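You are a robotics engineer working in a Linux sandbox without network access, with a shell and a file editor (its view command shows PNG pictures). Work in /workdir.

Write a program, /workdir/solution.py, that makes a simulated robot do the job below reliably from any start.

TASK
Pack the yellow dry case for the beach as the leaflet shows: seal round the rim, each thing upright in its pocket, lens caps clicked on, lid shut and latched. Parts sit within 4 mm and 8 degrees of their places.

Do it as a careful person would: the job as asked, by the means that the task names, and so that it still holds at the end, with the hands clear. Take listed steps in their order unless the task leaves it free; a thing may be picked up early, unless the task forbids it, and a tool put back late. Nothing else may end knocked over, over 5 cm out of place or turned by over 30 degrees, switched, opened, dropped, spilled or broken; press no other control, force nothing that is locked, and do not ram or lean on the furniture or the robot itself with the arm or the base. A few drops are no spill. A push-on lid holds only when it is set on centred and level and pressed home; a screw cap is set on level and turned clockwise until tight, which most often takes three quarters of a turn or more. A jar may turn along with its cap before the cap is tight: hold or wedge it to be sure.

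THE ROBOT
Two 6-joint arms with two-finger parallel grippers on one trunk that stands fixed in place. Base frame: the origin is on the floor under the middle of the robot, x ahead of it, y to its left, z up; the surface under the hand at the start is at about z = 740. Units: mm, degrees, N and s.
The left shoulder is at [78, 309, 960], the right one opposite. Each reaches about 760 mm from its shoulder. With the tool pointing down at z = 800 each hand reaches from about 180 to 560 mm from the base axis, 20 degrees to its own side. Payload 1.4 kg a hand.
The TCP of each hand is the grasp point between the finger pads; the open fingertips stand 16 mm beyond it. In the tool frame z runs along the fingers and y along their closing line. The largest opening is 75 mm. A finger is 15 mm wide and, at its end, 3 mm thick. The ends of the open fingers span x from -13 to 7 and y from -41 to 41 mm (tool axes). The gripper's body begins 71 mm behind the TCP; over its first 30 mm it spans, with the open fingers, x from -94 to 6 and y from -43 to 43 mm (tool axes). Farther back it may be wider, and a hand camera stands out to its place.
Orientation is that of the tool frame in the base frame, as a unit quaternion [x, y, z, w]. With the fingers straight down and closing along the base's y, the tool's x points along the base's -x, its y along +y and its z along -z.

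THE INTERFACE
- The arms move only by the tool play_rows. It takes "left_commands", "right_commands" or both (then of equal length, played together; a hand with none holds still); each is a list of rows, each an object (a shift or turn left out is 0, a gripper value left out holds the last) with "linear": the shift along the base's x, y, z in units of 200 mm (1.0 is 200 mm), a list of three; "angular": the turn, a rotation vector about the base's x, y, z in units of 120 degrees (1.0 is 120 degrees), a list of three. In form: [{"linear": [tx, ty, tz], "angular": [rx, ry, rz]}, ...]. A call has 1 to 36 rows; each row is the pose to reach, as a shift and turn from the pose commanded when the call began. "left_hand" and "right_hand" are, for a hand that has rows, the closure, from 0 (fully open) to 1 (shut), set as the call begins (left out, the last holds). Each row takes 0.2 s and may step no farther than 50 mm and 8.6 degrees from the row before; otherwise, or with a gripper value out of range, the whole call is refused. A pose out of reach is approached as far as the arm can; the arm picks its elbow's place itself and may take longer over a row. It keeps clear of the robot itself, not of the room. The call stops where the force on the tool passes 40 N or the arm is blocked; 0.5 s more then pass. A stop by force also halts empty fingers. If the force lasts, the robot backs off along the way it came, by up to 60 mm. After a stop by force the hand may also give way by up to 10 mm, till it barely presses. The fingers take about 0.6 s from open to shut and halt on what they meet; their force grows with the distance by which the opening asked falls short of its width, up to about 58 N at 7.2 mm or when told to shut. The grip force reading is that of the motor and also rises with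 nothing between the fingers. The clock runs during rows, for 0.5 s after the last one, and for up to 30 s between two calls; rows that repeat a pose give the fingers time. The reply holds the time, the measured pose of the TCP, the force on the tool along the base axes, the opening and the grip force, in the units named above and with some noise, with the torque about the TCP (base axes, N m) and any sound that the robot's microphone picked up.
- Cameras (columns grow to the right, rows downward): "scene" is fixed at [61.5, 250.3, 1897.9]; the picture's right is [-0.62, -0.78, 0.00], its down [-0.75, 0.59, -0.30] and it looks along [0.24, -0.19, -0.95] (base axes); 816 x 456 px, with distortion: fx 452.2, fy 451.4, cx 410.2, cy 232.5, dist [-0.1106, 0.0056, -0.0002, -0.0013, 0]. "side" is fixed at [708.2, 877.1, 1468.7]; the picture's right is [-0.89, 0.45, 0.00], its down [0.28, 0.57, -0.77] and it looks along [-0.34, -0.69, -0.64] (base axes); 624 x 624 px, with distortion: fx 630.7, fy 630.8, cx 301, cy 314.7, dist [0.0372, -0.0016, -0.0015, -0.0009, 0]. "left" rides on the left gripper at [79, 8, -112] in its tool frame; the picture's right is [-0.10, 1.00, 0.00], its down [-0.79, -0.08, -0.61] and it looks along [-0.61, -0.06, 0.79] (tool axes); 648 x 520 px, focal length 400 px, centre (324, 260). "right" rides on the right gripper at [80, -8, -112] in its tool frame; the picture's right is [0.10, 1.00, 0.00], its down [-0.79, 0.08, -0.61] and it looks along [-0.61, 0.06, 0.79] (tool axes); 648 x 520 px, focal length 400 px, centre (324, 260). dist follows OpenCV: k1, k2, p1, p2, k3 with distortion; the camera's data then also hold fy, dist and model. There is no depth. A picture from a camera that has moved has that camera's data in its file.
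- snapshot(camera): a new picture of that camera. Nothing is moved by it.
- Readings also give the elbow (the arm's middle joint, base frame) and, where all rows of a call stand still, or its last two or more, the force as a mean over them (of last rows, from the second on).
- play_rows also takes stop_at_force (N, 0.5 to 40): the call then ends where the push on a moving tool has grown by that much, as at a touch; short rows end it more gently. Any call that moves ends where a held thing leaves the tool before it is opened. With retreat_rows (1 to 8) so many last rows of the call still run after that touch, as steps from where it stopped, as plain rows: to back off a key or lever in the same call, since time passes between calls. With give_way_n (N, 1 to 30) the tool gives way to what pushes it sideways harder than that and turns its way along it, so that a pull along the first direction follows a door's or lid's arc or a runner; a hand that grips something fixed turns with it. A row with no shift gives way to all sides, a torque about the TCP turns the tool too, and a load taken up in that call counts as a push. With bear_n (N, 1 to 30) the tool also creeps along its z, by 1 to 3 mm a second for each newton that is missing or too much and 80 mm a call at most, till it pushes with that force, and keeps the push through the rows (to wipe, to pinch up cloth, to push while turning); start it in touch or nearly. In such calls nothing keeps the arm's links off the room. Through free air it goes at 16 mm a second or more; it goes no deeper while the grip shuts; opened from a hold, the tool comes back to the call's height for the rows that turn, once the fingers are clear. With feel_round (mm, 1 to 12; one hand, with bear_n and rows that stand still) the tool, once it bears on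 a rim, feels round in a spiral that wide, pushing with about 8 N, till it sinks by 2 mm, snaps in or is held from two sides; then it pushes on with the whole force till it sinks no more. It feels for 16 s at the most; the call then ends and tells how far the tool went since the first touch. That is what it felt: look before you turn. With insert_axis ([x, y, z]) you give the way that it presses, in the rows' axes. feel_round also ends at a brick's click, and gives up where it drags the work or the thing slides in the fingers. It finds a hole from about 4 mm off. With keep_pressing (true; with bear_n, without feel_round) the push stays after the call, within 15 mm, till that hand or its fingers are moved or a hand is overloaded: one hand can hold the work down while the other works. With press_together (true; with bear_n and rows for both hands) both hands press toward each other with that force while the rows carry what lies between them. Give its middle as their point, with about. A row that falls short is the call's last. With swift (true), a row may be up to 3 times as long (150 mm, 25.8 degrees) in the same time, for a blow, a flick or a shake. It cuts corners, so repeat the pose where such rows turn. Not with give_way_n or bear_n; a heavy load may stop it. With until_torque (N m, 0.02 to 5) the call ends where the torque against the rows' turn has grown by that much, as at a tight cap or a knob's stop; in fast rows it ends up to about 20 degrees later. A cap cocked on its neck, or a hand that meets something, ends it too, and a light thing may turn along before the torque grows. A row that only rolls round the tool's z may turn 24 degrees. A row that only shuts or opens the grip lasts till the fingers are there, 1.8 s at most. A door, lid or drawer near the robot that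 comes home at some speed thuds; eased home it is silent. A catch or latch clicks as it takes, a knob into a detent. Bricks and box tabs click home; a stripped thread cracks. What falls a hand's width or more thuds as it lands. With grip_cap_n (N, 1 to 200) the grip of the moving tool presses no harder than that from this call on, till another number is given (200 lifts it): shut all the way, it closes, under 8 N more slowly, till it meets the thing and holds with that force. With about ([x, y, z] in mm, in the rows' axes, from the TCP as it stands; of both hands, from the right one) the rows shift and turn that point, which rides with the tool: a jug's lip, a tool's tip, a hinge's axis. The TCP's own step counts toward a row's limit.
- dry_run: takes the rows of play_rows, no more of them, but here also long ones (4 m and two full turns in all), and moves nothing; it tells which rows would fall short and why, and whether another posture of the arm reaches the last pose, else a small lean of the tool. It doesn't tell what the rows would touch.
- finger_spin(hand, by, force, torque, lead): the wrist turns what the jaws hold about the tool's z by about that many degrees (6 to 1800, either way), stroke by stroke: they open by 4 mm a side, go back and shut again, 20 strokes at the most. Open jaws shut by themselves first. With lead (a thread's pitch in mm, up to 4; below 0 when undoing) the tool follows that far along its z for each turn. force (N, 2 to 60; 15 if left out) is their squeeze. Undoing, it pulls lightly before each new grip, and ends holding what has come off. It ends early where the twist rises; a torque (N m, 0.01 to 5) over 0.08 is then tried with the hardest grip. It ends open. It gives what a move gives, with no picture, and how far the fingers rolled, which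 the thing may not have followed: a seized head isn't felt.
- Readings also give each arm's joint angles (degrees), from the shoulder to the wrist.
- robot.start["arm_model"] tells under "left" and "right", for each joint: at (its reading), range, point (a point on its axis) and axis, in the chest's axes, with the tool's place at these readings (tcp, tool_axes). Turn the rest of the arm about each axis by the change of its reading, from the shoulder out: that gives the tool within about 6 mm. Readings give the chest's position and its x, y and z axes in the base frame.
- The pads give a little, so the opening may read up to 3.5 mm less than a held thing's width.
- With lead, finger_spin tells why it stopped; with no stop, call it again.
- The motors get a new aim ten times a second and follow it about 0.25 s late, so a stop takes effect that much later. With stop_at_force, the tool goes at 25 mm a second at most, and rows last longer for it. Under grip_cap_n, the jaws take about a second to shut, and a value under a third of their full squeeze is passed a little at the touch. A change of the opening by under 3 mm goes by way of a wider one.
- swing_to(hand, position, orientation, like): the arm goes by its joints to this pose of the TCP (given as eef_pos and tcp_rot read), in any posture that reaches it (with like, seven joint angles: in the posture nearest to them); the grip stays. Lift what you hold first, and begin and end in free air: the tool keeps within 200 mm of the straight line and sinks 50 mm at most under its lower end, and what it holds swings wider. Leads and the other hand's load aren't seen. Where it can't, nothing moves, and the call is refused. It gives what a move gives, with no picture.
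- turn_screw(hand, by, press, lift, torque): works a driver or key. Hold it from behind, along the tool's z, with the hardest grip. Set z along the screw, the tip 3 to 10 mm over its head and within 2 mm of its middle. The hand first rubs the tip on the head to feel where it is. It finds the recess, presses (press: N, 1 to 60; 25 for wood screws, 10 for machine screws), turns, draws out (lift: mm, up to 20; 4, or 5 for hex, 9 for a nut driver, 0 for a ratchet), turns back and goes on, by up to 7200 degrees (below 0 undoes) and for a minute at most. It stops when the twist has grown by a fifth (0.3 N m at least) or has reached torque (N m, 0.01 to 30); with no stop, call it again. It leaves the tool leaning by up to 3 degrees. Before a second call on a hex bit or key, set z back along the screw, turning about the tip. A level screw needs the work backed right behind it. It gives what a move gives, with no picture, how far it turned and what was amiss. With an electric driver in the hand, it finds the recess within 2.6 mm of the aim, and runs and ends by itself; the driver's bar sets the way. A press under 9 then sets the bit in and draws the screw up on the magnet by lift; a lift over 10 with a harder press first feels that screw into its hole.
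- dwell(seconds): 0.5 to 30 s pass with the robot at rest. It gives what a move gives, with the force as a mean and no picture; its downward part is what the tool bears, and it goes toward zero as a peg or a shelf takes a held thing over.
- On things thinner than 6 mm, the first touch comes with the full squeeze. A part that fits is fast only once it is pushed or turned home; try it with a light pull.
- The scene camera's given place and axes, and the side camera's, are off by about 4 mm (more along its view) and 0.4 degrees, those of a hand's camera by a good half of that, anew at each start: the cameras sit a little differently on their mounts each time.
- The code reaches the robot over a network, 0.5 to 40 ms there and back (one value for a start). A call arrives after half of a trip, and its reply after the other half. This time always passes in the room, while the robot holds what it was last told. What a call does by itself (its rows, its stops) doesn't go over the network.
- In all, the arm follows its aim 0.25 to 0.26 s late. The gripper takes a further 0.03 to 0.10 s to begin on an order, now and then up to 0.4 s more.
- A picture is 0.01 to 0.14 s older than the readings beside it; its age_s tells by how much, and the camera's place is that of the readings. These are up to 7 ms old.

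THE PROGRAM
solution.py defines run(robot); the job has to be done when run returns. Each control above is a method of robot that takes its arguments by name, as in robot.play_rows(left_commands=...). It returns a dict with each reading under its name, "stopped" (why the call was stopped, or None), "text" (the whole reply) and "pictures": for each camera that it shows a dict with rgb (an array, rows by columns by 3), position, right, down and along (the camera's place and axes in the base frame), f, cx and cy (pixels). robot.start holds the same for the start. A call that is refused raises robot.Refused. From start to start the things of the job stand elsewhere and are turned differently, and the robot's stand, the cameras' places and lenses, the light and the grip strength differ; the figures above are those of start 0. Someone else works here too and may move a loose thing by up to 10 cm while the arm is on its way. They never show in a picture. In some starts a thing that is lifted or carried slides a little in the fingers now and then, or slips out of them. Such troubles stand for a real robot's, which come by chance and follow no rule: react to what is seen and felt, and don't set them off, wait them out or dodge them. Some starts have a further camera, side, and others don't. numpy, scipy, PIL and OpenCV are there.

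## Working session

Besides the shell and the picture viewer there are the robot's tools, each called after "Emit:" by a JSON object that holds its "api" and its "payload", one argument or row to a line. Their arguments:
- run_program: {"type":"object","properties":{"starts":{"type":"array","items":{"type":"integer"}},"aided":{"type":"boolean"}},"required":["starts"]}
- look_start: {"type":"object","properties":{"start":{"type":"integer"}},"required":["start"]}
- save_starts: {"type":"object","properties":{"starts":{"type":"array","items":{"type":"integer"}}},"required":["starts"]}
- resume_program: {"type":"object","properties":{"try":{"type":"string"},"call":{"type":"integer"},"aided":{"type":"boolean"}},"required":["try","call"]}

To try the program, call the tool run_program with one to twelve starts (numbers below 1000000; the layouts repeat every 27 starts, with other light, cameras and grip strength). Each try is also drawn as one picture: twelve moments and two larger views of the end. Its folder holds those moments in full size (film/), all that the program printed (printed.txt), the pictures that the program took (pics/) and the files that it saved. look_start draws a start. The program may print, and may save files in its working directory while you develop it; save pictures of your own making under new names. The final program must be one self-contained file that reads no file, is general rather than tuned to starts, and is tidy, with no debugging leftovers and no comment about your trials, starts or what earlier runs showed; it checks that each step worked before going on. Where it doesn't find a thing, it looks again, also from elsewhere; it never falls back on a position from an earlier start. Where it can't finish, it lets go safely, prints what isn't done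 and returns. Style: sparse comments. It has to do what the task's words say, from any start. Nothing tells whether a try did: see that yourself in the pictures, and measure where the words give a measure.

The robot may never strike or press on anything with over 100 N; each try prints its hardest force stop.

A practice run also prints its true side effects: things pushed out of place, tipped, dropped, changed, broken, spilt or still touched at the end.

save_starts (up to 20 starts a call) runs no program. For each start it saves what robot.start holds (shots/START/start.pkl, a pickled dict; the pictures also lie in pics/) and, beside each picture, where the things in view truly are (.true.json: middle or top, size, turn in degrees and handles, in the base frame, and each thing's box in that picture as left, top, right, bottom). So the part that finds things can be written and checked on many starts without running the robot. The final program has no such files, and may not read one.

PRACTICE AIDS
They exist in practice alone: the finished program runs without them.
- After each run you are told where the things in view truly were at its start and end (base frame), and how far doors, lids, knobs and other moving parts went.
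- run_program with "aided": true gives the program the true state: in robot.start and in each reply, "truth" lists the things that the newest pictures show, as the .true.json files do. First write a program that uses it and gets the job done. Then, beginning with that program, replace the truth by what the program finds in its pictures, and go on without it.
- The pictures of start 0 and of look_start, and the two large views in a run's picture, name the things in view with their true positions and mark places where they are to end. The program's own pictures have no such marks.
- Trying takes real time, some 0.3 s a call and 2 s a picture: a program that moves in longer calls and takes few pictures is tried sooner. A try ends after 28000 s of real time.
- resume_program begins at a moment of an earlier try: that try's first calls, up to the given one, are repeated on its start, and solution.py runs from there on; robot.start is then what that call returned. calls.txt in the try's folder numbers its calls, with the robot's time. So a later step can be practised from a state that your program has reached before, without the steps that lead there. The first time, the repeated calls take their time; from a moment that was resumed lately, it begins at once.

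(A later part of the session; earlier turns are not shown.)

Emit:
{"api": "run_program", "payload": {
  "starts": [1036,1037,1038,1039,1040,1041,1042,1043,1044,1045,1051,1054],
  "aided": true
}}

```text
start 1036: the program ran to its end; ended at 1218 s after 610 calls; force stops 0; side effects: none; picture: runs/042_start1036/film.png
truly, at the start (base frame, mm): dry case middle [517.0, 3.0, 766.0], turned -85.0 degrees; wide lens middle [443.0, 529.0, 767.0], turned 8.0 degrees; macro lens middle [306.0, 365.0, 771.0], turned 155.0 degrees; spare phone middle [580.0, -344.0, 779.0], turned -82.0 degrees; camera card middle [525.0, -311.0, 762.0], turned -82.0 degrees; camera card middle [536.0, -390.0, 762.0], turned -82.0 degrees; orange power bank middle [336.0, -378.0, 769.0], turned -161.0 degrees; spare battery middle [355.0, -173.0, 766.0], turned 169.0 degrees; spare battery middle [404.0, -278.0, 766.0], turned 63.0 degrees; spare battery middle [408.0, -216.0, 766.0], turned -51.0 degrees; pocket card reader middle [458.0, -230.0, 763.0], turned -127.0 degrees; silica gel canister middle [352.0, -236.0, 763.0], turned -105.0 degrees; case seal middle [693.0, 285.0, 746.0], turned -176.0 degrees; large lens cap middle [341.0, 13.0, 746.0], turned -95.0 degrees; small lens cap middle [412.0, 243.0, 746.0], turned 2.0 degrees; right dry case latch middle [398.0, -75.0, 769.0], turned to 65.0 degrees (shut 0.0, open 65.0)
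truly, at the end (base frame, mm): dry case middle [517.0, 3.0, 766.0], turned -85.0 degrees; wide lens middle [548.0, 90.0, 779.0], turned -17.0 degrees; macro lens middle [468.0, 83.0, 783.0], turned -154.0 degrees; spare phone middle [575.0, -30.0, 785.0], turned -85.0 degrees; camera card middle [503.0, -96.0, 779.0], turned -85.0 degrees; camera card middle [470.0, -99.0, 779.0], turned -85.0 degrees; orange power bank middle [530.0, -12.0, 781.0], turned 95.0 degrees; spare battery middle [472.0, 26.0, 778.0], turned 95.0 degrees; spare battery middle [474.0, -3.0, 778.0], turned 95.0 degrees; spare battery middle [477.0, -32.0, 778.0], turned -85.0 degrees; pocket card reader middle [478.0, -63.0, 775.0], turned -84.0 degrees; silica gel canister middle [537.0, -93.0, 775.0], turned -5.0 degrees; case seal middle [517.0, 4.0, 782.0], turned 95.0 degrees; large lens cap middle [548.0, 90.0, 806.0], turned -44.0 degrees; small lens cap middle [468.0, 83.0, 814.0], turned 172.0 degrees; left dry case latch middle [407.0, 62.0, 787.0], turned to 0.0 degrees (shut 0.0, open 65.0)
truly, parts that move: right dry case latch turns from 0 (shut) to 65 (open) degrees: 65 at the start, 0 to 65 on the way, 0 at the end; left dry case latch turns from 0 (shut) to 65 (open) degrees: 65 at the start, 0 to 65 on the way, 0 at the end; dry case lid turns from 0 (shut) to 122 (open) degrees: 122 at the start, -0 to 122 on the way, -0 at the end
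done

start 1037: the program ran to its end; ended at 416 s after 151 calls; force stops 9, the hardest at 55 N; side effects: none; picture: runs/042_start1037/film.png
truly, at the start (base frame, mm): dry case middle [405.0, 26.0, 766.0], turned -9.0 degrees; wide lens middle [273.0, 536.0, 767.0], turned 113.0 degrees; macro lens middle [269.0, 320.0, 771.0], turned 26.0 degrees; spare phone middle [517.0, -264.0, 779.0], turned -92.0 degrees; camera card middle [469.0, -222.0, 762.0], turned -92.0 degrees; camera card middle [465.0, -302.0, 762.0], turned -92.0 degrees; orange power bank middle [324.0, -407.0, 769.0], turned -39.0 degrees; spare battery middle [354.0, -177.0, 766.0], turned 102.0 degrees; spare battery middle [299.0, -262.0, 766.0], turned 65.0 degrees; spare battery middle [259.0, -313.0, 766.0], turned -51.0 degrees; pocket card reader middle [361.0, -249.0, 763.0], turned 171.0 degrees; silica gel canister middle [577.0, -346.0, 763.0], turned -134.0 degrees; case seal middle [513.0, 393.0, 746.0], turned 32.0 degrees; large lens cap middle [281.0, 396.0, 746.0], turned -97.0 degrees; small lens cap middle [250.0, 240.0, 746.0], turned 83.0 degrees; slotted block middle [491.0, -263.0, 749.0], turned -92.0 degrees
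truly, at the end (base frame, mm): dry case middle [377.0, 41.0, 766.0], turned -21.0 degrees; wide lens middle [273.0, 536.0, 767.0], turned 113.0 degrees; macro lens middle [269.0, 320.0, 771.0], turned 26.0 degrees; spare phone middle [517.0, -264.0, 779.0], turned -92.0 degrees; camera card middle [469.0, -222.0, 762.0], turned -92.0 degrees; camera card middle [465.0, -302.0, 762.0], turned -92.0 degrees; orange power bank middle [324.0, -407.0, 769.0], turned -39.0 degrees; spare battery middle [354.0, -177.0, 766.0], turned 102.0 degrees; spare battery middle [299.0, -262.0, 766.0], turned 65.0 degrees; spare battery middle [259.0, -313.0, 766.0], turned -51.0 degrees; pocket card reader middle [361.0, -249.0, 763.0], turned 171.0 degrees; silica gel canister middle [577.0, -346.0, 763.0], turned -134.0 degrees; case seal middle [390.0, 3.0, 846.0], turned 9.0 degrees; large lens cap middle [281.0, 396.0, 746.0], turned -97.0 degrees; small lens cap middle [250.0, 240.0, 746.0], turned 83.0 degrees; left dry case latch middle [268.0, -52.0, 769.0], turned to 65.0 degrees (shut 0.0, open 65.0)
truly, parts that move: dry case lid turns from 0 (shut) to 122 (open) degrees: 122 at the start, 5.6 to 122 on the way, 5.7 at the end; left dry case latch turns from 0 (shut) to 65 (open) degrees: 65 at the start, 65 to 65 on the way, 65 at the end
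SKIP the right arm was stopped on its way: stopped in row 7 (right hand): the force on the tool passed its limit at 45 N (the readings are from after the stop); the commanded pose is now the measured one

start 1038: the program ran to its end; ended at 1154 s after 590 calls; force stops 0; side effects: none; picture: runs/042_start1038/film.png
truly, at the start (base frame, mm): dry case middle [510.0, 104.0, 766.0], turned -90.0 degrees; wide lens middle [456.0, 539.0, 767.0], turned 27.0 degrees; macro lens middle [426.0, 388.0, 771.0], turned -23.0 degrees; spare phone middle [665.0, -142.0, 779.0], turned -86.0 degrees; camera card middle [612.0, -105.0, 762.0], turned -86.0 degrees; camera card middle [618.0, -185.0, 762.0], turned -86.0 degrees; orange power bank middle [542.0, -336.0, 769.0], turned -23.0 degrees; spare battery middle [352.0, 126.0, 766.0], turned 68.0 degrees; spare battery middle [535.0, -160.0, 766.0], turned -38.0 degrees; spare battery middle [483.0, -99.0, 766.0], turned -60.0 degrees; pocket card reader middle [379.0, -122.0, 763.0], turned -91.0 degrees; silica gel canister middle [403.0, -313.0, 763.0], turned 32.0 degrees; case seal middle [678.0, 436.0, 746.0], turned -109.0 degrees; large lens cap middle [346.0, 298.0, 746.0], turned 160.0 degrees; small lens cap middle [432.0, 310.0, 746.0], turned 69.0 degrees; left dry case latch middle [385.0, 173.0, 769.0], turned to 65.0 degrees (shut 0.0, open 65.0)
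truly, at the end (base frame, mm): dry case middle [510.0, 105.0, 766.0], turned -90.0 degrees; wide lens middle [551.0, 188.0, 779.0], turned 146.0 degrees; macro lens middle [470.0, 189.0, 783.0], turned -114.0 degrees; spare phone middle [566.0, 67.0, 785.0], turned -90.0 degrees; camera card middle [454.0, 8.0, 779.0], turned -90.0 degrees; camera card middle [486.0, 8.0, 779.0], turned -90.0 degrees; orange power bank middle [522.0, 89.0, 781.0], turned 90.0 degrees; spare battery middle [466.0, 132.0, 778.0], turned 90.0 degrees; spare battery middle [466.0, 74.0, 778.0], turned 89.0 degrees; spare battery middle [466.0, 102.0, 778.0], turned -90.0 degrees; pocket card reader middle [467.0, 44.0, 775.0], turned -90.0 degrees; silica gel canister middle [521.0, 6.0, 775.0], turned 10.0 degrees; case seal middle [511.0, 104.0, 782.0], turned -90.0 degrees; large lens cap middle [551.0, 188.0, 806.0], turned 130.0 degrees; small lens cap middle [470.0, 189.0, 814.0], turned 53.0 degrees; left dry case latch middle [406.0, 173.0, 787.0], turned to 0.0 degrees (shut 0.0, open 65.0)
truly, parts that move: left dry case latch turns from 0 (shut) to 65 (open) degrees: 65 at the start, -0 to 65 on the way, 0 at the end; right dry case latch turns from 0 (shut) to 65 (open) degrees: 65 at the start, 0 to 65 on the way, 0 at the end; dry case lid turns from 0 (shut) to 122 (open) degrees: 122 at the start, -0 to 122 on the way, -0 at the end
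done

start 1039: the program ran to its end; ended at 1191 s after 573 calls; force stops 0; side effects: none; picture: runs/042_start1039/film.png
truly, at the start (base frame, mm): dry case middle [414.0, -35.0, 766.0], turned -76.0 degrees; wide lens middle [266.0, 447.0, 767.0], turned 62.0 degrees; macro lens middle [224.0, 24.0, 771.0], turned 153.0 degrees; spare phone middle [505.0, -361.0, 779.0], turned -80.0 degrees; camera card middle [449.0, -330.0, 762.0], turned -80.0 degrees; camera card middle [463.0, -409.0, 762.0], turned -80.0 degrees; orange power bank middle [360.0, -454.0, 769.0], turned 57.0 degrees; spare battery middle [273.0, -236.0, 766.0], turned 88.0 degrees; spare battery middle [337.0, -242.0, 766.0], turned -98.0 degrees; spare battery middle [334.0, -377.0, 766.0], turned -85.0 degrees; pocket card reader middle [226.0, -130.0, 763.0], turned -145.0 degrees; silica gel canister middle [242.0, -299.0, 763.0], turned -147.0 degrees; case seal middle [572.0, 350.0, 746.0], turned 48.0 degrees; large lens cap middle [337.0, 230.0, 746.0], turned -99.0 degrees; small lens cap middle [263.0, 310.0, 746.0], turned -65.0 degrees; left dry case latch middle [276.0, 1.0, 769.0], turned to 65.0 degrees (shut 0.0, open 65.0)
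truly, at the end (base frame, mm): dry case middle [414.0, -35.0, 766.0], turned -76.0 degrees; wide lens middle [433.0, 57.0, 779.0], turned 121.0 degrees; macro lens middle [355.0, 36.0, 783.0], turned 77.0 degrees; spare phone middle [478.0, -60.0, 785.0], turned -77.0 degrees; camera card middle [413.0, -135.0, 779.0], turned -76.0 degrees; camera card middle [383.0, -143.0, 779.0], turned -77.0 degrees; orange power bank middle [430.0, -48.0, 781.0], turned -77.0 degrees; spare battery middle [373.0, -47.0, 778.0], turned -76.0 degrees; spare battery middle [380.0, -76.0, 778.0], turned 103.0 degrees; spare battery middle [366.0, -19.0, 778.0], turned -76.0 degrees; pocket card reader middle [386.0, -105.0, 775.0], turned -76.0 degrees; silica gel canister middle [449.0, -127.0, 775.0], turned -107.0 degrees; case seal middle [414.0, -35.0, 782.0], turned -76.0 degrees; large lens cap middle [433.0, 57.0, 806.0], turned 66.0 degrees; small lens cap middle [355.0, 36.0, 814.0], turned -82.0 degrees; right dry case latch middle [329.0, -126.0, 787.0], turned to 0.0 degrees (shut 0.0, open 65.0)
truly, parts that move: left dry case latch turns from 0 (shut) to 65 (open) degrees: 65 at the start, -0 to 65 on the way, 0 at the end; right dry case latch turns from 0 (shut) to 65 (open) degrees: 65 at the start, 0 to 65 on the way, 0 at the end; dry case lid turns from 0 (shut) to 122 (open) degrees: 122 at the start, -0 to 122 on the way, -0 at the end
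done

start 1040: the program ran to its end; ended at 1264 s after 600 calls; force stops 0; side effects: none; picture: runs/042_start1040/film.png
truly, at the start (base frame, mm): dry case middle [390.0, 49.0, 766.0], turned -91.0 degrees; wide lens middle [363.0, 601.0, 767.0], turned 63.0 degrees; macro lens middle [197.0, 82.0, 771.0], turned 81.0 degrees; spare phone middle [434.0, -258.0, 779.0], turned -85.0 degrees; camera card middle [381.0, -223.0, 762.0], turned -85.0 degrees; camera card middle [388.0, -303.0, 762.0], turned -85.0 degrees; orange power bank middle [278.0, -167.0, 769.0], turned -11.0 degrees; spare battery middle [273.0, -358.0, 766.0], turned 20.0 degrees; spare battery middle [214.0, -94.0, 766.0], turned 39.0 degrees; spare battery middle [389.0, -410.0, 766.0], turned -138.0 degrees; pocket card reader middle [209.0, -429.0, 763.0], turned 12.0 degrees; silica gel canister middle [507.0, -307.0, 763.0], turned -92.0 degrees; case seal middle [543.0, 430.0, 746.0], turned 174.0 degrees; large lens cap middle [385.0, 267.0, 746.0], turned 119.0 degrees; small lens cap middle [242.0, 352.0, 746.0], turned -35.0 degrees; left dry case latch middle [265.0, 118.0, 769.0], turned to 65.0 degrees (shut 0.0, open 65.0)
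truly, at the end (base frame, mm): dry case middle [402.0, 52.0, 766.0], turned -92.0 degrees; wide lens middle [443.0, 136.0, 779.0], turned -59.0 degrees; macro lens middle [363.0, 137.0, 783.0], turned -11.0 degrees; spare phone middle [456.0, 12.0, 785.0], turned -92.0 degrees; camera card middle [344.0, -44.0, 779.0], turned -92.0 degrees; camera card middle [374.0, -46.0, 779.0], turned -92.0 degrees; orange power bank middle [413.0, 36.0, 781.0], turned 88.0 degrees; spare battery middle [357.0, 22.0, 778.0], turned 88.0 degrees; spare battery middle [358.0, 80.0, 778.0], turned 88.0 degrees; spare battery middle [359.0, 51.0, 778.0], turned -92.0 degrees; pocket card reader middle [357.0, -10.0, 775.0], turned 88.0 degrees; silica gel canister middle [411.0, -46.0, 775.0], turned -63.0 degrees; case seal middle [403.0, 51.0, 782.0], turned 88.0 degrees; large lens cap middle [443.0, 136.0, 806.0], turned -49.0 degrees; small lens cap middle [363.0, 137.0, 814.0], turned -36.0 degrees; left dry case latch middle [299.0, 123.0, 787.0], turned to 0.0 degrees (shut 0.0, open 65.0)
truly, parts that move: left dry case latch turns from 0 (shut) to 65 (open) degrees: 65 at the start, 0 to 65 on the way, 0 at the end; dry case lid turns from 0 (shut) to 122 (open) degrees: 122 at the start, -0 to 122 on the way, -0 at the end; right dry case latch turns from 0 (shut) to 65 (open) degrees: 65 at the start, 0.1 to 65 on the way, 0.1 at the end
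done

start 1041: the program ran to its end; ended at 1055 s after 532 calls; force stops 0; side effects: none; picture: runs/042_start1041/film.png
truly, at the start (base frame, mm): dry case middle [386.0, -11.0, 766.0], turned -92.0 degrees; wide lens middle [314.0, 394.0, 767.0], turned -90.0 degrees; macro lens middle [474.0, 190.0, 771.0], turned -28.0 degrees; spare phone middle [556.0, -267.0, 779.0], turned -101.0 degrees; camera card middle [514.0, -218.0, 762.0], turned -101.0 degrees; camera card middle [499.0, -297.0, 762.0], turned -101.0 degrees; orange power bank middle [552.0, -451.0, 769.0], turned -161.0 degrees; spare battery middle [280.0, -400.0, 766.0], turned -90.0 degrees; spare battery middle [357.0, -344.0, 766.0], turned 93.0 degrees; spare battery middle [320.0, -205.0, 766.0], turned -69.0 degrees; pocket card reader middle [252.0, -215.0, 763.0], turned 51.0 degrees; silica gel canister middle [415.0, -204.0, 763.0], turned -41.0 degrees; case seal middle [590.0, 369.0, 746.0], turned -8.0 degrees; large lens cap middle [296.0, 296.0, 746.0], turned -98.0 degrees; small lens cap middle [285.0, 191.0, 746.0], turned 73.0 degrees; right dry case latch middle [258.0, -74.0, 769.0], turned to 65.0 degrees (shut 0.0, open 65.0)
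truly, at the end (base frame, mm): dry case middle [392.0, -8.0, 766.0], turned -95.0 degrees; wide lens middle [439.0, 72.0, 779.0], turned -169.0 degrees; macro lens middle [359.0, 81.0, 783.0], turned -124.0 degrees; spare phone middle [444.0, -51.0, 785.0], turned -95.0 degrees; camera card middle [328.0, -100.0, 779.0], turned -95.0 degrees; camera card middle [361.0, -104.0, 779.0], turned -95.0 degrees; orange power bank middle [403.0, -25.0, 781.0], turned -95.0 degrees; spare battery middle [349.0, -7.0, 778.0], turned -95.0 degrees; spare battery middle [351.0, 22.0, 778.0], turned 85.0 degrees; spare battery middle [347.0, -36.0, 778.0], turned -95.0 degrees; pocket card reader middle [343.0, -67.0, 775.0], turned 85.0 degrees; silica gel canister middle [395.0, -105.0, 775.0], turned -121.0 degrees; case seal middle [392.0, -8.0, 782.0], turned -95.0 degrees; large lens cap middle [439.0, 72.0, 806.0], turned -73.0 degrees; small lens cap middle [359.0, 81.0, 814.0], turned -82.0 degrees; right dry case latch middle [282.0, -67.0, 787.0], turned to 0.0 degrees (shut 0.0, open 65.0)
truly, parts that move: right dry case latch turns from 0 (shut) to 65 (open) degrees: 65 at the start, 0 to 65 on the way, 0 at the end; dry case lid turns from 0 (shut) to 122 (open) degrees: 122 at the start, -0 to 122 on the way, -0 at the end; left dry case latch turns from 0 (shut) to 65 (open) degrees: 65 at the start, 0.1 to 65 on the way, 0.1 at the end
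done

start 1042: the program ran to its end; ended at 736 s after 304 calls; force stops 0; side effects: none; picture: runs/042_start1042/film.png
truly, at the start (base frame, mm): dry case middle [522.0, 114.0, 766.0], turned -88.0 degrees; wide lens middle [336.0, 538.0, 767.0], turned -62.0 degrees; macro lens middle [413.0, 421.0, 771.0], turned 69.0 degrees; spare phone middle [664.0, -213.0, 779.0], turned -99.0 degrees; camera card middle [620.0, -166.0, 762.0], turned -99.0 degrees; camera card middle [608.0, -245.0, 762.0], turned -99.0 degrees; orange power bank middle [445.0, -259.0, 769.0], turned 168.0 degrees; spare battery middle [366.0, -332.0, 766.0], turned -33.0 degrees; spare battery middle [367.0, -168.0, 766.0], turned 123.0 degrees; spare battery middle [543.0, -124.0, 766.0], turned 161.0 degrees; pocket card reader middle [636.0, -362.0, 763.0], turned -125.0 degrees; silica gel canister middle [350.0, -6.0, 763.0], turned 115.0 degrees; case seal middle [601.0, 437.0, 746.0], turned -91.0 degrees; large lens cap middle [427.0, 638.0, 746.0], turned 9.0 degrees; small lens cap middle [357.0, 294.0, 746.0], turned 23.0 degrees; left dry case latch middle [395.0, 178.0, 769.0], turned to 65.0 degrees (shut 0.0, open 65.0)
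truly, at the end (base frame, mm): dry case middle [522.0, 114.0, 766.0], turned -88.0 degrees; wide lens middle [559.0, 200.0, 779.0], turned -90.0 degrees; macro lens middle [480.0, 196.0, 783.0], turned -144.0 degrees; spare phone middle [707.0, -220.0, 755.0], turned -99.0 degrees; camera card middle [622.0, -168.0, 762.0], turned -99.0 degrees; camera card middle [607.0, -247.0, 762.0], turned -99.0 degrees; orange power bank middle [534.0, 99.0, 781.0], turned -88.0 degrees; spare battery middle [366.0, -332.0, 766.0], turned -33.0 degrees; spare battery middle [367.0, -168.0, 766.0], turned 123.0 degrees; spare battery middle [543.0, -124.0, 766.0], turned 161.0 degrees; pocket card reader middle [636.0, -362.0, 763.0], turned -125.0 degrees; silica gel canister middle [350.0, -6.0, 763.0], turned 115.0 degrees; case seal middle [523.0, 114.0, 782.0], turned -88.0 degrees; large lens cap middle [559.0, 200.0, 806.0], turned -4.0 degrees; small lens cap middle [480.0, 196.0, 814.0], turned -66.0 degrees; left dry case latch middle [395.0, 178.0, 769.0], turned to 65.0 degrees (shut 0.0, open 65.0)
truly, parts that move: left dry case latch turns from 0 (shut) to 65 (open) degrees: 65 at the start, 65 to 65 on the way, 65 at the end; right dry case latch turns from 0 (shut) to 65 (open) degrees: 65 at the start, 65 to 65 on the way, 65 at the end; dry case lid turns from 0 (shut) to 122 (open) degrees: 122 at the start, 122 to 122 on the way, 122 at the end
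SKIP no hand can bring the phone to its place

start 1043: the program ran to its end; ended at 1216 s after 563 calls; force stops 0; side effects: none; picture: runs/042_start1043/film.png
truly, at the start (base frame, mm): dry case middle [417.0, 200.0, 766.0], turned -90.0 degrees; wide lens middle [276.0, 629.0, 767.0], turned 102.0 degrees; macro lens middle [339.0, 387.0, 771.0], turned 136.0 degrees; spare phone middle [568.0, -126.0, 779.0], turned -87.0 degrees; camera card middle [516.0, -89.0, 762.0], turned -87.0 degrees; camera card middle [520.0, -168.0, 762.0], turned -87.0 degrees; orange power bank middle [403.0, -19.0, 769.0], turned 106.0 degrees; spare battery middle [501.0, 22.0, 766.0], turned 72.0 degrees; spare battery middle [267.0, -204.0, 766.0], turned 44.0 degrees; spare battery middle [375.0, -170.0, 766.0], turned -82.0 degrees; pocket card reader middle [444.0, -198.0, 763.0], turned -86.0 degrees; silica gel canister middle [332.0, -22.0, 763.0], turned 141.0 degrees; case seal middle [597.0, 590.0, 746.0], turned 81.0 degrees; large lens cap middle [408.0, 652.0, 746.0], turned 113.0 degrees; small lens cap middle [225.0, 248.0, 746.0], turned -145.0 degrees; left dry case latch middle [292.0, 268.0, 769.0], turned to 65.0 degrees (shut 0.0, open 65.0)
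truly, at the end (base frame, mm): dry case middle [419.0, 202.0, 766.0], turned -91.0 degrees; wide lens middle [460.0, 286.0, 779.0], turned -50.0 degrees; macro lens middle [381.0, 287.0, 783.0], turned 45.0 degrees; spare phone middle [475.0, 163.0, 785.0], turned -91.0 degrees; camera card middle [363.0, 105.0, 779.0], turned -91.0 degrees; camera card middle [395.0, 104.0, 779.0], turned -91.0 degrees; orange power bank middle [431.0, 186.0, 781.0], turned 89.0 degrees; spare battery middle [377.0, 230.0, 778.0], turned 89.0 degrees; spare battery middle [376.0, 172.0, 778.0], turned -91.0 degrees; spare battery middle [376.0, 201.0, 778.0], turned -91.0 degrees; pocket card reader middle [375.0, 141.0, 775.0], turned -91.0 degrees; silica gel canister middle [428.0, 103.0, 775.0], turned 51.0 degrees; case seal middle [419.0, 201.0, 782.0], turned 89.0 degrees; large lens cap middle [460.0, 286.0, 806.0], turned -72.0 degrees; small lens cap middle [381.0, 287.0, 814.0], turned 139.0 degrees; left dry case latch middle [316.0, 271.0, 787.0], turned to 0.0 degrees (shut 0.0, open 65.0)
truly, parts that move: left dry case latch turns from 0 (shut) to 65 (open) degrees: 65 at the start, 0 to 65 on the way, 0 at the end; dry case lid turns from 0 (shut) to 122 (open) degrees: 122 at the start, -0 to 122 on the way, -0 at the end; right dry case latch turns from 0 (shut) to 65 (open) degrees: 65 at the start, -0 to 65 on the way, 0.1 at the end
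done

start 1044: the program ran to its end; ended at 1307 s after 595 calls; force stops 0; side effects: none; picture: runs/042_start1044/film.png
truly, at the start (base frame, mm): dry case middle [466.0, 30.0, 766.0], turned -2.0 degrees; wide lens middle [283.0, 358.0, 767.0], turned -41.0 degrees; macro lens middle [289.0, 199.0, 771.0], turned -40.0 degrees; spare phone middle [548.0, -245.0, 779.0], turned -71.0 degrees; camera card middle [487.0, -223.0, 762.0], turned -71.0 degrees; camera card middle [514.0, -299.0, 762.0], turned -71.0 degrees; orange power bank middle [408.0, -271.0, 769.0], turned -67.0 degrees; spare battery middle [310.0, -405.0, 766.0], turned -88.0 degrees; spare battery middle [244.0, -257.0, 766.0], turned -111.0 degrees; spare battery middle [276.0, -75.0, 766.0], turned -148.0 degrees; pocket card reader middle [256.0, -482.0, 763.0], turned -4.0 degrees; silica gel canister middle [383.0, -426.0, 763.0], turned 125.0 degrees; case seal middle [512.0, 324.0, 746.0], turned 93.0 degrees; large lens cap middle [289.0, 560.0, 746.0], turned -110.0 degrees; small lens cap middle [225.0, 115.0, 746.0], turned -80.0 degrees; dry case lid middle [473.0, 209.0, 859.0], turned to 122.0 degrees (shut 0.0, open 122.0)
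truly, at the end (base frame, mm): dry case middle [465.0, 31.0, 766.0], turned -3.0 degrees; wide lens middle [383.0, 75.0, 779.0], turned -14.0 degrees; macro lens middle [380.0, -5.0, 783.0], turned -73.0 degrees; spare phone middle [505.0, 85.0, 785.0], turned -3.0 degrees; camera card middle [561.0, 3.0, 779.0], turned -2.0 degrees; camera card middle [559.0, -29.0, 779.0], turned -3.0 degrees; orange power bank middle [481.0, 41.0, 781.0], turned -3.0 degrees; spare battery middle [436.0, -10.0, 778.0], turned -3.0 degrees; spare battery middle [465.0, -12.0, 778.0], turned 177.0 degrees; spare battery middle [494.0, -15.0, 778.0], turned -3.0 degrees; pocket card reader middle [524.0, -17.0, 775.0], turned -3.0 degrees; silica gel canister middle [564.0, 38.0, 775.0], turned 152.0 degrees; case seal middle [466.0, 32.0, 782.0], turned 177.0 degrees; large lens cap middle [383.0, 75.0, 806.0], turned -127.0 degrees; small lens cap middle [380.0, -5.0, 814.0], turned 157.0 degrees; left dry case latch middle [392.0, -70.0, 787.0], turned to 0.0 degrees (shut 0.0, open 65.0)
truly, parts that move: dry case lid turns from 0 (shut) to 122 (open) degrees: 122 at the start, -0 to 122 on the way, -0 at the end; left dry case latch turns from 0 (shut) to 65 (open) degrees: 65 at the start, -0 to 65 on the way, 0 at the end; right dry case latch turns from 0 (shut) to 65 (open) degrees: 65 at the start, 0.1 to 65 on the way, 0.1 at the end
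done

start 1045: the program ran to its end; ended at 1373 s after 653 calls; force stops 0; side effects: none; picture: runs/042_start1045/film.png
truly, at the start (base frame, mm): dry case middle [454.0, 207.0, 766.0], turned -59.0 degrees; wide lens middle [163.0, 731.0, 767.0], turned 173.0 degrees; macro lens middle [243.0, 618.0, 771.0], turned -176.0 degrees; spare phone middle [522.0, -105.0, 779.0], turned -93.0 degrees; camera card middle [474.0, -62.0, 762.0], turned -93.0 degrees; camera card middle [470.0, -142.0, 762.0], turned -93.0 degrees; orange power bank middle [358.0, -143.0, 769.0], turned -136.0 degrees; spare battery middle [312.0, -67.0, 766.0], turned -179.0 degrees; spare battery middle [191.0, 2.0, 766.0], turned -148.0 degrees; spare battery middle [249.0, 108.0, 766.0], turned -79.0 degrees; pocket card reader middle [262.0, 42.0, 763.0], turned -26.0 degrees; silica gel canister middle [184.0, 71.0, 763.0], turned -7.0 degrees; case seal middle [542.0, 554.0, 746.0], turned 16.0 degrees; large lens cap middle [232.0, 433.0, 746.0], turned -88.0 degrees; small lens cap middle [248.0, 237.0, 746.0], turned 166.0 degrees; right dry case latch middle [380.0, 85.0, 769.0], turned to 65.0 degrees (shut 0.0, open 65.0)
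truly, at the end (base frame, mm): dry case middle [455.0, 209.0, 766.0], turned -60.0 degrees; wide lens middle [447.0, 300.0, 779.0], turned 172.0 degrees; macro lens middle [377.0, 262.0, 783.0], turned 124.0 degrees; spare phone middle [522.0, 205.0, 785.0], turned -60.0 degrees; camera card middle [484.0, 112.0, 779.0], turned -60.0 degrees; camera card middle [456.0, 96.0, 779.0], turned -60.0 degrees; orange power bank middle [473.0, 202.0, 781.0], turned -60.0 degrees; spare battery middle [417.0, 186.0, 778.0], turned 120.0 degrees; spare battery middle [431.0, 161.0, 778.0], turned 120.0 degrees; spare battery middle [404.0, 212.0, 778.0], turned -60.0 degrees; pocket card reader middle [448.0, 134.0, 775.0], turned 120.0 degrees; silica gel canister middle [514.0, 129.0, 775.0], turned -172.0 degrees; case seal middle [454.0, 209.0, 782.0], turned -60.0 degrees; large lens cap middle [447.0, 300.0, 806.0], turned -149.0 degrees; small lens cap middle [377.0, 262.0, 814.0], turned 106.0 degrees; left dry case latch middle [330.0, 216.0, 787.0], turned to 0.0 degrees (shut 0.0, open 65.0)
truly, parts that move: right dry case latch turns from 0 (shut) to 65 (open) degrees: 65 at the start, 0.1 to 65 on the way, 0.1 at the end; left dry case latch turns from 0 (shut) to 65 (open) degrees: 65 at the start, 0 to 65 on the way, 0 at the end; dry case lid turns from 0 (shut) to 122 (open) degrees: 122 at the start, -0 to 122 on the way, -0 at the end
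done

start 1051: the program ran to its end; ended at 1177 s after 584 calls; force stops 0; side effects: none; picture: runs/042_start1051/film.png
truly, at the start (base frame, mm): dry case middle [511.0, 111.0, 766.0], turned -86.0 degrees; wide lens middle [318.0, 604.0, 767.0], turned -165.0 degrees; macro lens middle [368.0, 407.0, 771.0], turned 40.0 degrees; spare phone middle [532.0, -184.0, 779.0], turned -89.0 degrees; camera card middle [482.0, -145.0, 762.0], turned -89.0 degrees; camera card middle [483.0, -225.0, 762.0], turned -89.0 degrees; orange power bank middle [381.0, -265.0, 769.0], turned -6.0 degrees; spare battery middle [374.0, -109.0, 766.0], turned 22.0 degrees; spare battery middle [274.0, -34.0, 766.0], turned 90.0 degrees; spare battery middle [618.0, -70.0, 766.0], turned 175.0 degrees; pocket card reader middle [617.0, -385.0, 763.0], turned 17.0 degrees; silica gel canister middle [333.0, 70.0, 763.0], turned 16.0 degrees; case seal middle [564.0, 504.0, 746.0], turned -78.0 degrees; large lens cap middle [382.0, 502.0, 746.0], turned 135.0 degrees; small lens cap middle [322.0, 304.0, 746.0], turned -33.0 degrees; left dry case latch middle [381.0, 169.0, 769.0], turned to 65.0 degrees (shut 0.0, open 65.0)
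truly, at the end (base frame, mm): dry case middle [512.0, 110.0, 766.0], turned -86.0 degrees; wide lens middle [546.0, 196.0, 779.0], turned -71.0 degrees; macro lens middle [465.0, 192.0, 783.0], turned -58.0 degrees; spare phone middle [571.0, 77.0, 785.0], turned -86.0 degrees; camera card middle [497.0, 11.0, 779.0], turned -86.0 degrees; camera card middle [464.0, 9.0, 779.0], turned -86.0 degrees; orange power bank middle [525.0, 96.0, 781.0], turned 95.0 degrees; spare battery middle [469.0, 104.0, 778.0], turned 94.0 degrees; spare battery middle [466.0, 133.0, 778.0], turned 94.0 degrees; spare battery middle [470.0, 77.0, 778.0], turned -86.0 degrees; pocket card reader middle [472.0, 45.0, 775.0], turned 94.0 degrees; silica gel canister middle [532.0, 13.0, 775.0], turned -10.0 degrees; case seal middle [513.0, 111.0, 782.0], turned -85.0 degrees; large lens cap middle [546.0, 196.0, 806.0], turned -115.0 degrees; small lens cap middle [465.0, 192.0, 814.0], turned 167.0 degrees; left dry case latch middle [403.0, 170.0, 787.0], turned to 0.0 degrees (shut 0.0, open 65.0)
truly, parts that move: left dry case latch turns from 0 (shut) to 65 (open) degrees: 65 at the start, -0 to 65 on the way, 0 at the end; right dry case latch turns from 0 (shut) to 65 (open) degrees: 65 at the start, 0 to 65 on the way, 0 at the end; dry case lid turns from 0 (shut) to 122 (open) degrees: 122 at the start, -0 to 122 on the way, -0 at the end
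done

start 1054: the program ran to its end; ended at 1197 s after 586 calls; force stops 0; side effects: none; picture: runs/042_start1054/film.png
truly, at the start (base frame, mm): dry case middle [517.0, 50.0, 766.0], turned -90.0 degrees; wide lens middle [369.0, 388.0, 767.0], turned -86.0 degrees; macro lens middle [386.0, 308.0, 771.0], turned -125.0 degrees; spare phone middle [604.0, -253.0, 779.0], turned -87.0 degrees; camera card middle [552.0, -215.0, 762.0], turned -87.0 degrees; camera card middle [556.0, -295.0, 762.0], turned -87.0 degrees; orange power bank middle [533.0, -126.0, 769.0], turned -180.0 degrees; spare battery middle [395.0, -397.0, 766.0], turned 116.0 degrees; spare battery middle [341.0, -105.0, 766.0], turned 61.0 degrees; spare battery middle [736.0, -115.0, 766.0], turned -14.0 degrees; pocket card reader middle [342.0, -255.0, 763.0], turned -151.0 degrees; silica gel canister middle [479.0, -221.0, 763.0], turned 0.0 degrees; case seal middle [657.0, 388.0, 746.0], turned -159.0 degrees; large lens cap middle [422.0, 619.0, 746.0], turned -66.0 degrees; small lens cap middle [369.0, 222.0, 746.0], turned 103.0 degrees; left dry case latch middle [392.0, 118.0, 769.0], turned to 65.0 degrees (shut 0.0, open 65.0)
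truly, at the end (base frame, mm): dry case middle [518.0, 51.0, 766.0], turned -90.0 degrees; wide lens middle [556.0, 135.0, 779.0], turned -101.0 degrees; macro lens middle [477.0, 135.0, 783.0], turned 145.0 degrees; spare phone middle [573.0, 12.0, 785.0], turned -90.0 degrees; camera card middle [494.0, -47.0, 779.0], turned -90.0 degrees; camera card middle [463.0, -48.0, 779.0], turned -90.0 degrees; orange power bank middle [528.0, 34.0, 781.0], turned -90.0 degrees; spare battery middle [475.0, 49.0, 778.0], turned 90.0 degrees; spare battery middle [474.0, 77.0, 778.0], turned 90.0 degrees; spare battery middle [474.0, 20.0, 778.0], turned 92.0 degrees; pocket card reader middle [474.0, -12.0, 775.0], turned -90.0 degrees; silica gel canister middle [529.0, -47.0, 775.0], turned 30.0 degrees; case seal middle [517.0, 50.0, 782.0], turned 90.0 degrees; large lens cap middle [556.0, 135.0, 806.0], turned -126.0 degrees; small lens cap middle [477.0, 135.0, 814.0], turned 88.0 degrees; left dry case latch middle [413.0, 119.0, 787.0], turned to 0.0 degrees (shut 0.0, open 65.0)
truly, parts that move: left dry case latch turns from 0 (shut) to 65 (open) degrees: 65 at the start, 0 to 65 on the way, 0 at the end; right dry case latch turns from 0 (shut) to 65 (open) degrees: 65 at the start, 0 to 65 on the way, 0 at the end; dry case lid turns from 0 (shut) to 122 (open) degrees: 122 at the start, -0 to 122 on the way, -0 at the end
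done
```

```bash
cd /workdir; for d in runs/042*; do echo "== $d"; grep -E "FAULT|SETBACK|traced|fallen|SKIP|name=tab" $d/o.txt | cut -c1-170 | head -14; done
```

```text
== runs/042_start1036
52 FAULT k=18 of=32
55 SETBACK why=the left arm was stopped on its way: the held thing left the tool
62 traced at=[611.9 38. 832.1] lean=32 q=0.89/295
308 FAULT k=12 of=15
311 SETBACK why=the right arm was stopped on its way: the held thing left the tool
320 fallen name=battery merits=[331.4 268.7 278.2 210. 222.1] at=[472.3 -15.7 802.8] up=[-0. -0. 1.] bedded=True
403 SETBACK why=the canister needs another grasp
410 SETBACK why=the canister needs another grasp
== runs/042_start1037
54 FAULT k=23 of=40
57 SETBACK why=the left arm was stopped on its way: the held thing left the tool
66 traced at=[455.6 190.5 864.3] lean=37 q=0.88/257
105 plan name=tab hand=right end=-150 tilt=15 lies=[-1.8 -0.8 2.8 -1.8 2.3 -0.4]
108 SETBACK why=the right arm was stopped on its way: stopped in row 8 (right hand): the force on the tool passed its limit at 49 N (the readings are from after the stop)
120 SETBACK why=the fingers met something at the seal
129 plan name=tab hand=right end=-150 tilt=15 lies=[0.3 0.7 2.7 -5.2 0.1 0. ]
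132 SETBACK why=the right arm was stopped on its way: stopped in row 27 (right hand): the force on the tool passed its limit at 55 N (the readings are from after the stop
139 SETBACK why=the right arm was stopped on its way: stopped in row 19 (right hand): the force on the tool passed its limit at 45 N (the readings are from after the stop
147 plan name=tab hand=right end=-150 tilt=15 lies=[-0.1 0.6 2.5 -3.1 0.1 -0. ]
150 SETBACK why=the right arm was stopped on its way: stopped in row 7 (right hand): the force on the tool passed its limit at 45 N (the readings are from after the stop)
150 SKIP why=the right arm was stopped on its way: stopped in row 7 (right hand): the force on the tool passed its limit at 45 N (the readings are from after the stop); t
== runs/042_start1038
52 FAULT k=5 of=25
55 SETBACK why=the left arm was stopped on its way: the held thing left the tool
62 traced at=[596.4 416.8 742.7] lean=0 q=0.90/270
372 FAULT k=6 of=16
375 SETBACK why=the right arm was stopped on its way: the held thing left the tool
384 fallen name=canister merits=[358.7 299.3 283.2 256.1 230.8] at=[527.5 -179.5 751.7] up=[0. 1. -0.] bedded=True
482 SETBACK why=the card needs another grasp
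== runs/042_start1039
59 SETBACK why=the seal is not in the fingers
66 traced at=[567.4 350.4 740.7] lean=0 q=0.91/262
79 FAULT k=19 of=34
82 SETBACK why=the left arm was stopped on its way: the held thing left the tool
89 traced at=[516.6 71.6 884.6] lean=41 q=0.88/316
180 FAULT k=11 of=17
183 SETBACK why=the left arm was stopped on its way: the held thing left the tool
192 fallen name=large cap merits=[309.8 262.4 229.6 184.7 138.6] at=[401.7 204.9 747.3] up=[-0. -0. -1.] bedded=True
401 SETBACK why=the canister needs another grasp
== runs/042_start1040
64 FAULT k=12 of=29
67 SETBACK why=the left arm was stopped on its way: the held thing left the tool
75 traced at=[668.6 283.8 739.4] lean=0 q=0.93/280
91 SETBACK why=the left arm was stopped on its way: stopped in row 22 (left hand): the held thing left the tool; the commanded pose is now the measured one
99 traced at=[455.5 47.9 814.1] lean=17 q=0.86/289
280 FAULT k=3 of=15
283 SETBACK why=the right arm was stopped on its way: the held thing left the tool
293 fallen name=phone merits=[228.6 250.1 230.9 181.6 170.3] at=[456.2 -199.8 772.5] up=[0. -0. 1.] bedded=True
== runs/042_start1041
107 FAULT k=3 of=20
110 SETBACK why=the left arm was stopped on its way: the held thing left the tool
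215 FAULT k=0 of=25
217 SETBACK why=the right arm was stopped on its way: the held thing left the tool
== runs/042_start1042
51 FAULT k=12 of=20
54 SETBACK why=the left arm was stopped on its way: the held thing left the tool
61 traced at=[524.7 281.7 795.9] lean=2 q=0.92/242
127 SETBACK why=the macro lens is not where it was
273 SETBACK why=the phone is not in the fingers
283 fallen name=phone merits=[293.1 290.2 290.6 289. 279.5] at=[707.5 -217.9 753.3] up=[-0. -1. -0.3] bedded=False
291 fallen name=phone merits=[340.4 336.4 322.1 304.2 333.9] at=[706.6 -221. 754.7] up=[0. -1. -0.3] bedded=False
291 SETBACK why=no hand can bring the phone to its place
297 fallen name=phone merits=[325.6 291.3 321.2 316.1 277.7 307.6] at=[707.6 -217.8 753.6] up=[-0. -1. -0.3] bedded=False
297 SETBACK why=no hand can bring the phone to its place
303 fallen name=phone merits=[335. 334.8 302.6 295.2 330.9] at=[706.5 -221. 755.5] up=[0. -1. -0.3] bedded=False
303 SETBACK why=no hand can bring the phone to its place
303 SKIP why=no hand can bring the phone to its place
== runs/042_start1043
67 FAULT k=9 of=25
70 SETBACK why=the left arm was stopped on its way: the held thing left the tool
78 traced at=[428.5 472.7 776.1] lean=14 q=0.93/257
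126 FAULT k=10 of=17
129 SETBACK why=the left arm was stopped on its way: the held thing left the tool
139 fallen name=wide lens merits=[301. 234.6 130.7] at=[457.6 410. 768.2] up=[0. 0. 1.] bedded=True
== runs/042_start1044
55 FAULT k=27 of=42
58 SETBACK why=the left arm was stopped on its way: the held thing left the tool
66 traced at=[595.8 314.1 739.6] lean=0 q=0.82/276
406 FAULT k=1 of=15
409 SETBACK why=the right arm was stopped on its way: the held thing left the tool
419 fallen name=card merits=[334.8 307.6 139.7 135.4] at=[590.6 -228.8 741.1] up=[0. -1. 0.] bedded=True
== runs/042_start1045
76 FAULT k=27 of=29
79 SETBACK why=the left arm was stopped on its way: the held thing left the tool
86 traced at=[463.7 212.3 791.5] lean=0 q=0.93/176
90 plan name=tab hand=left end=-150 tilt=0 lies=[0.1 0. -0. 0. 0. 0. ]
105 plan name=tab hand=left end=-150 tilt=0 lies=[-2. 7.1 18.2 1.4 1.4 -0.2]
122 plan name=tab hand=left end=150 tilt=20 lies=[-0.5 5.2 16.3 0.5 -0.1 0.7]
323 FAULT k=11 of=15
326 SETBACK why=the left arm was stopped on its way: the held thing left the tool
335 fallen name=phone merits=[215.3 218.2 198.4 196.2 173.7] at=[525.2 206. 803.4] up=[0.1 0.2 1. ] bedded=False
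340 fallen name=phone merits=[84.8 56.5 58.9 37.6 76.7] at=[541.6 -126.6 791.8] up=[-0.5 0.2 0.8] bedded=False
345 fallen name=phone merits=[243.1 225.4 216.8 154.3 112.6] at=[535.4 202.3 808.5] up=[-0. -0. 1.] bedded=True
455 SETBACK why=the canister needs another grasp
462 SETBACK why=the canister needs another grasp
== runs/042_start1051
59 FAULT k=3 of=23
62 SETBACK why=the left arm was stopped on its way: the held thing left the tool
70 traced at=[582.3 484.6 742.6] lean=1 q=0.71/252
144 FAULT k=2 of=17
147 SETBACK why=the left arm was stopped on its way: the held thing left the tool
== runs/042_start1054
57 FAULT k=18 of=31
60 SETBACK why=the left arm was stopped on its way: the held thing left the tool
67 traced at=[645.9 83.9 871.3] lean=50 q=0.89/259
361 FAULT k=0 of=23
363 SETBACK why=the right arm was stopped on its way: the held thing left the tool
376 SETBACK why=the right arm was stopped on its way: out of reach
```

View /workdir/runs/042_start1037/film.png

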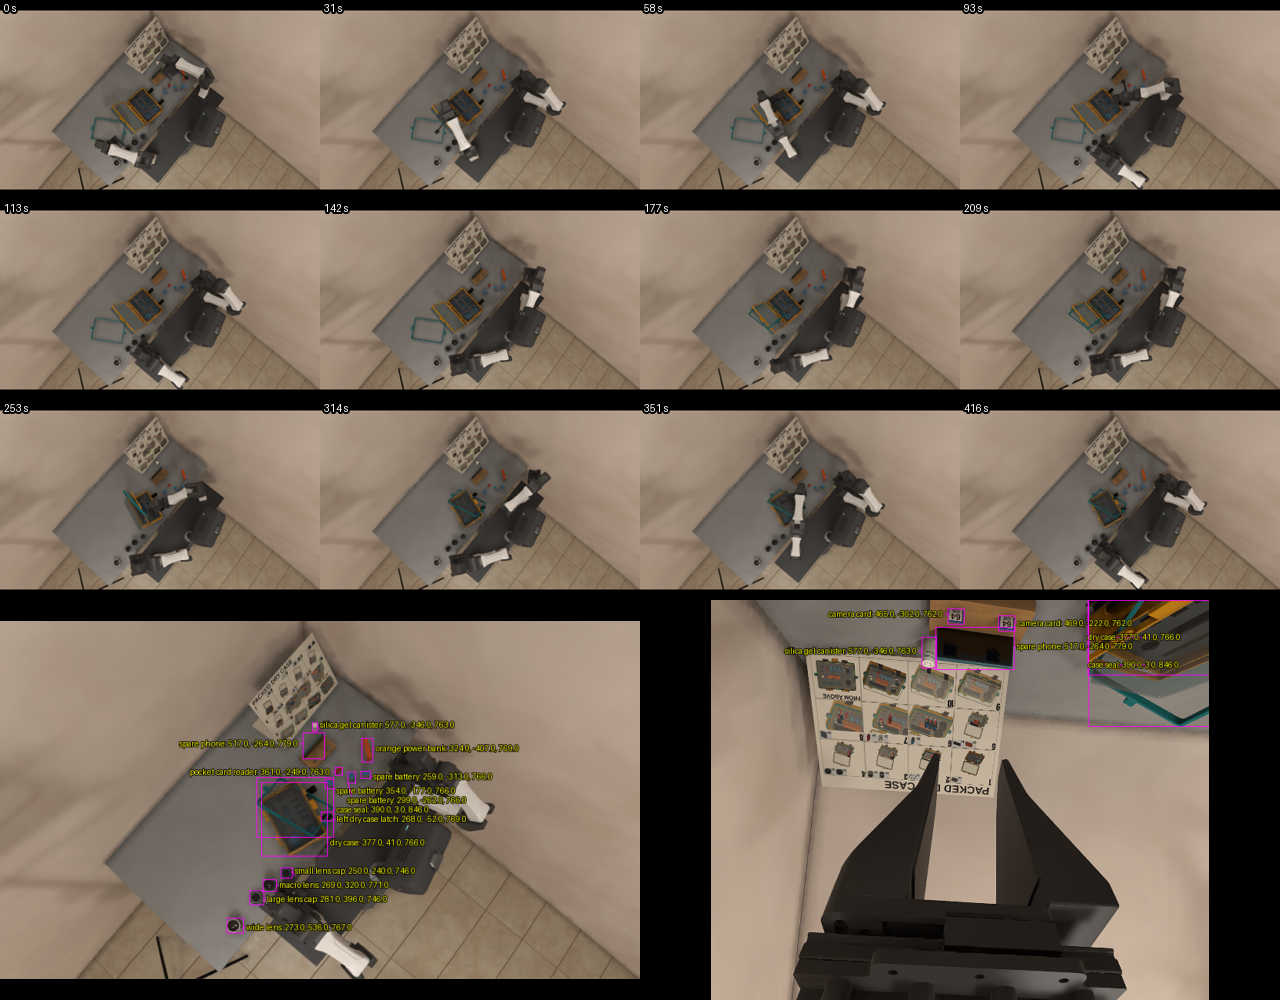

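```bash
cd /workdir && awk '$1>=52 && $1<=108' runs/042_start1037/o.txt | grep -v " spot " | cut -c1-190; echo; awk '$1>=255 && $1<=276' runs/042_start1042/o.txt | cut -c1-220; grep -A42 "^def route" src/c_plan.py
```

```text
54 held name=seal kept=0.81 slid=0.81 d=[-0.7 0.1 -0.2 -0.1 0.2 0.1] wide=[-0.6 -0.7 0.1] q=0.81/140
54 FAULT k=23 of=40
57 SETBACK why=the left arm was stopped on its way: the held thing left the tool
60 ck 
66 traced at=[455.6 190.5 864.3] lean=37 q=0.88/257
70 plan name=seal hand=right cost=1.8 passes=0 tilt=35
78 at grip miss=[-0.5 -0.5 0.7 0. -0. 0. ]
79 gripped width=4.9 slid=[-0.1 0. -0.5 -0. -0. -0. ] force=49.9
82 held name=seal kept=0.8 slid=0.81 d=[1. -0.3 -0.7 -4.7 -0.7 1.4] wide=[1.1 -0.9 -0.7] q=0.81/202
84 held name=seal kept=0.15 slid=0.23 d=[2.7 0.1 -0.2 1.1 -1.2 -0.6] wide=[2.4 1. -1.4] q=0.14/207
84 case d=[0. 0. -0. -0. 0. -0.] q=0.00/22
85 TEXT stopped in row 13 (right hand): the force on the tool passed its limit at 45 N (the readings are from after the stop); the commanded pose is now the measured one
88 held name=seal kept=0.06 slid=0.1 d=[0.9 -0. 0.3 -0.3 -0.5 -0.3] wide=[-1.4 1.9 -11.4] q=0.07/203
88 case d=[0. 0. 0. 0. 0. -0.] q=0.00/23
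89 TEXT stopped in row 5 (right hand): the force on the tool passed its limit at 41 N (the readings are from after the stop); the commanded pose is now the measured one
90 over off=[20.8 93.9 89.1 19.6 -6.9 7.2] lead=[0. 0. 0. -0. -0. 0.]
91 held name=seal kept=0.05 slid=0.11 d=[-1.2 -0. -0.1 -0. 0.4 -0. ] wide=[5.4 1.2 -7.2] q=0.05/199
91 case d=[0. 0. 0. 0. 0. 0.] q=0.00/0
92 over off=[21.3 66.6 64.2 14.4 -7. 4.3] lead=[-33.3 -53.1 -31.1 -13.6 8.8 -4. ]
93 TEXT stopped in row 3 (right hand): the force on the tool passed its limit at 41 N (the readings are from after the stop); the commanded pose is now the measured one
94 down off=[22.1 88. 92.4 20.2 -8.6 6.1] lead=[0. 0. 0. 0. 0. -0.]
95 down off=[1.4 -14.6 70.3 15.2 -8.3 -1.5] lead=[3. 13.4 14.8 4.2 -2.1 1.5]
96 down off=[-0.7 -6. 64.5 14. -7.1 -1. ] lead=[6.2 18.8 17. 5.4 -3.3 2.4]
103 case d=[-27.8 13.6 0.1 -0.1 0.1 -10. ] q=0.75/625
103 case moved r=[-27.8 13.6 0.1 -0.1 0.1 -10. ]
103 inspect name=seal qs=[61.4 76.1 77. ] high=11.1 q=0.77/58
105 case d=[2.4 -0.5 0.9 -0.1 0.1 -0.3] q=0.68/471
105 inspect name=seal qs=[42.2 54.8 58.6] high=2.7 q=0.59/102
105 plan name=tab hand=right end=-150 tilt=15 lies=[-1.8 -0.8 2.8 -1.8 2.3 -0.4]
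107 TEXT stopped in row 8 (right hand): the force on the tool passed its limit at 49 N (the readings are from after the stop); the commanded pose is now the measured one
108 SETBACK why=the right arm was stopped on its way: stopped in row 8 (right hand): the force on the tool passed its limit at 49 N (the readings are from after the stop); the commanded pose

255 over off=[-1.3 -0.3 1.2 -0.2 0. 0.1] lead=[-3.4 2. 0. -0.1 -0.6 0.4]
256 down feels=False off=[-1. 0.7 -7.6 -0.2 -0.1 0.2] lead=[-2.5 1.8 -0.6 -0.2 -0.7 0.3]
258 home off=[0.8 0.4 -22.8 -0. -0.9 0.5] lead=[-2.8 0.8 -5.6 -1. -0.8 0. ]
262 case d=[0.6 1.1 -0.1 0. -0.1 -0.1] q=0.84/247
262 inspect name=power bank qs=[96.1 96.6 97.8] high=0.9 q=0.96/61
262 ck 
264 plan name=phone hand=right cost=20.2 passes=1 tilt=35
266 slot d=[2.8 -1. -0.4 -0. 0.1 -0.2] q=0.90/127
266 spot name=phone q=0.61/162
266 spot name=stand radius=0 merit=1.63 q=0.75/312
270 at grip miss=[-0.9 0.6 -1. 0.2 0.1 -0.1]
271 gripped width=8.6 slid=[0.2 -0. 0.9 0. 0.2 0. ] force=59.8
273 SETBACK why=the phone is not in the fingers
274 TEXT stopped in row 1 (right hand): the held thing left the tool; the commanded pose is now the measured one
def route(base, start, goal, free):
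    """Corners of a clear way in joint space, from a lazily checked road map; free(q) gives clearances."""
    ends = np.array([start, goal])
    end_room, end_place = free(ends), fk(base, ends)[:, :3, 3]

    def clear(q):
        away = norm(fk(base, q)[:, None, :3, 3] - end_place, axis=2)
        return free(q) >= np.minimum(14, (end_room - 2 + 0.06 * away).min(1))

    if clear(joint_steps(base, start, goal, 10, 4)).all():
        return ends
    rng = np.random.default_rng(int(abs(100 * ends).sum()))
    for count, wide in ((80, 1.0), (150, 2.0), (300, 2.8)):
        nodes = start + rng.uniform(-0.25, 1.25, (count, 1)).clip(0, 1) * (goal - start)
        change = (rng.normal(size=(count, 6)) * [6, 8, 12, 10, 6, 14] - [0, 14, 0, 0, 0, 0])
        change *= wide * rng.uniform(0.15, 1.3, (count, 1))
        change[:, 3] -= 0.7 * (change[:, 1] + change[:, 2])
        shifts = [*np.outer((40, 90, 150), UP), *rng.uniform((-120, -120, 0), (120, 120, 70), (count // 10, 3))]
        beside = ik(base, np.vstack([shift(*d) @ fk(base, ends) for d in shifts]))
        nodes = np.clip(np.vstack([nodes + change, beside]), JOINT_LOW + [4, 4, 12, 4, 4, 4], JOINT_HIGH - 4)
        nodes = np.vstack([ends, nodes[clear(nodes)]])
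        cost = norm((nodes[:, None] - nodes) * [2, 2, 1.5, 1, 1, 0.6], axis=2) + 5
        checked = set()
        while len(checked) < 3 * count:
            before = dijkstra(cost, indices=1, return_predecessors=True)[1]
            if before[0] < 0:
                break
            way = [0]
            while way[-1] != 1:
                way.append(before[way[-1]])
            for a, b in zip(way, way[1:]):
                if (a, b) not in checked:
                    checked.add((a, b))
                    if not clear(joint_steps(base, nodes[a], nodes[b], 10, 4)).all():
                        # Other ways through these corners are likely to be blocked too.
                        cost[[a, b]] *= 1.04
                        cost[:, [a, b]] *= 1.04
                        cost[a, b] = cost[b, a] = 0
                        break
            else:
                return nodes[way]
    return None
```

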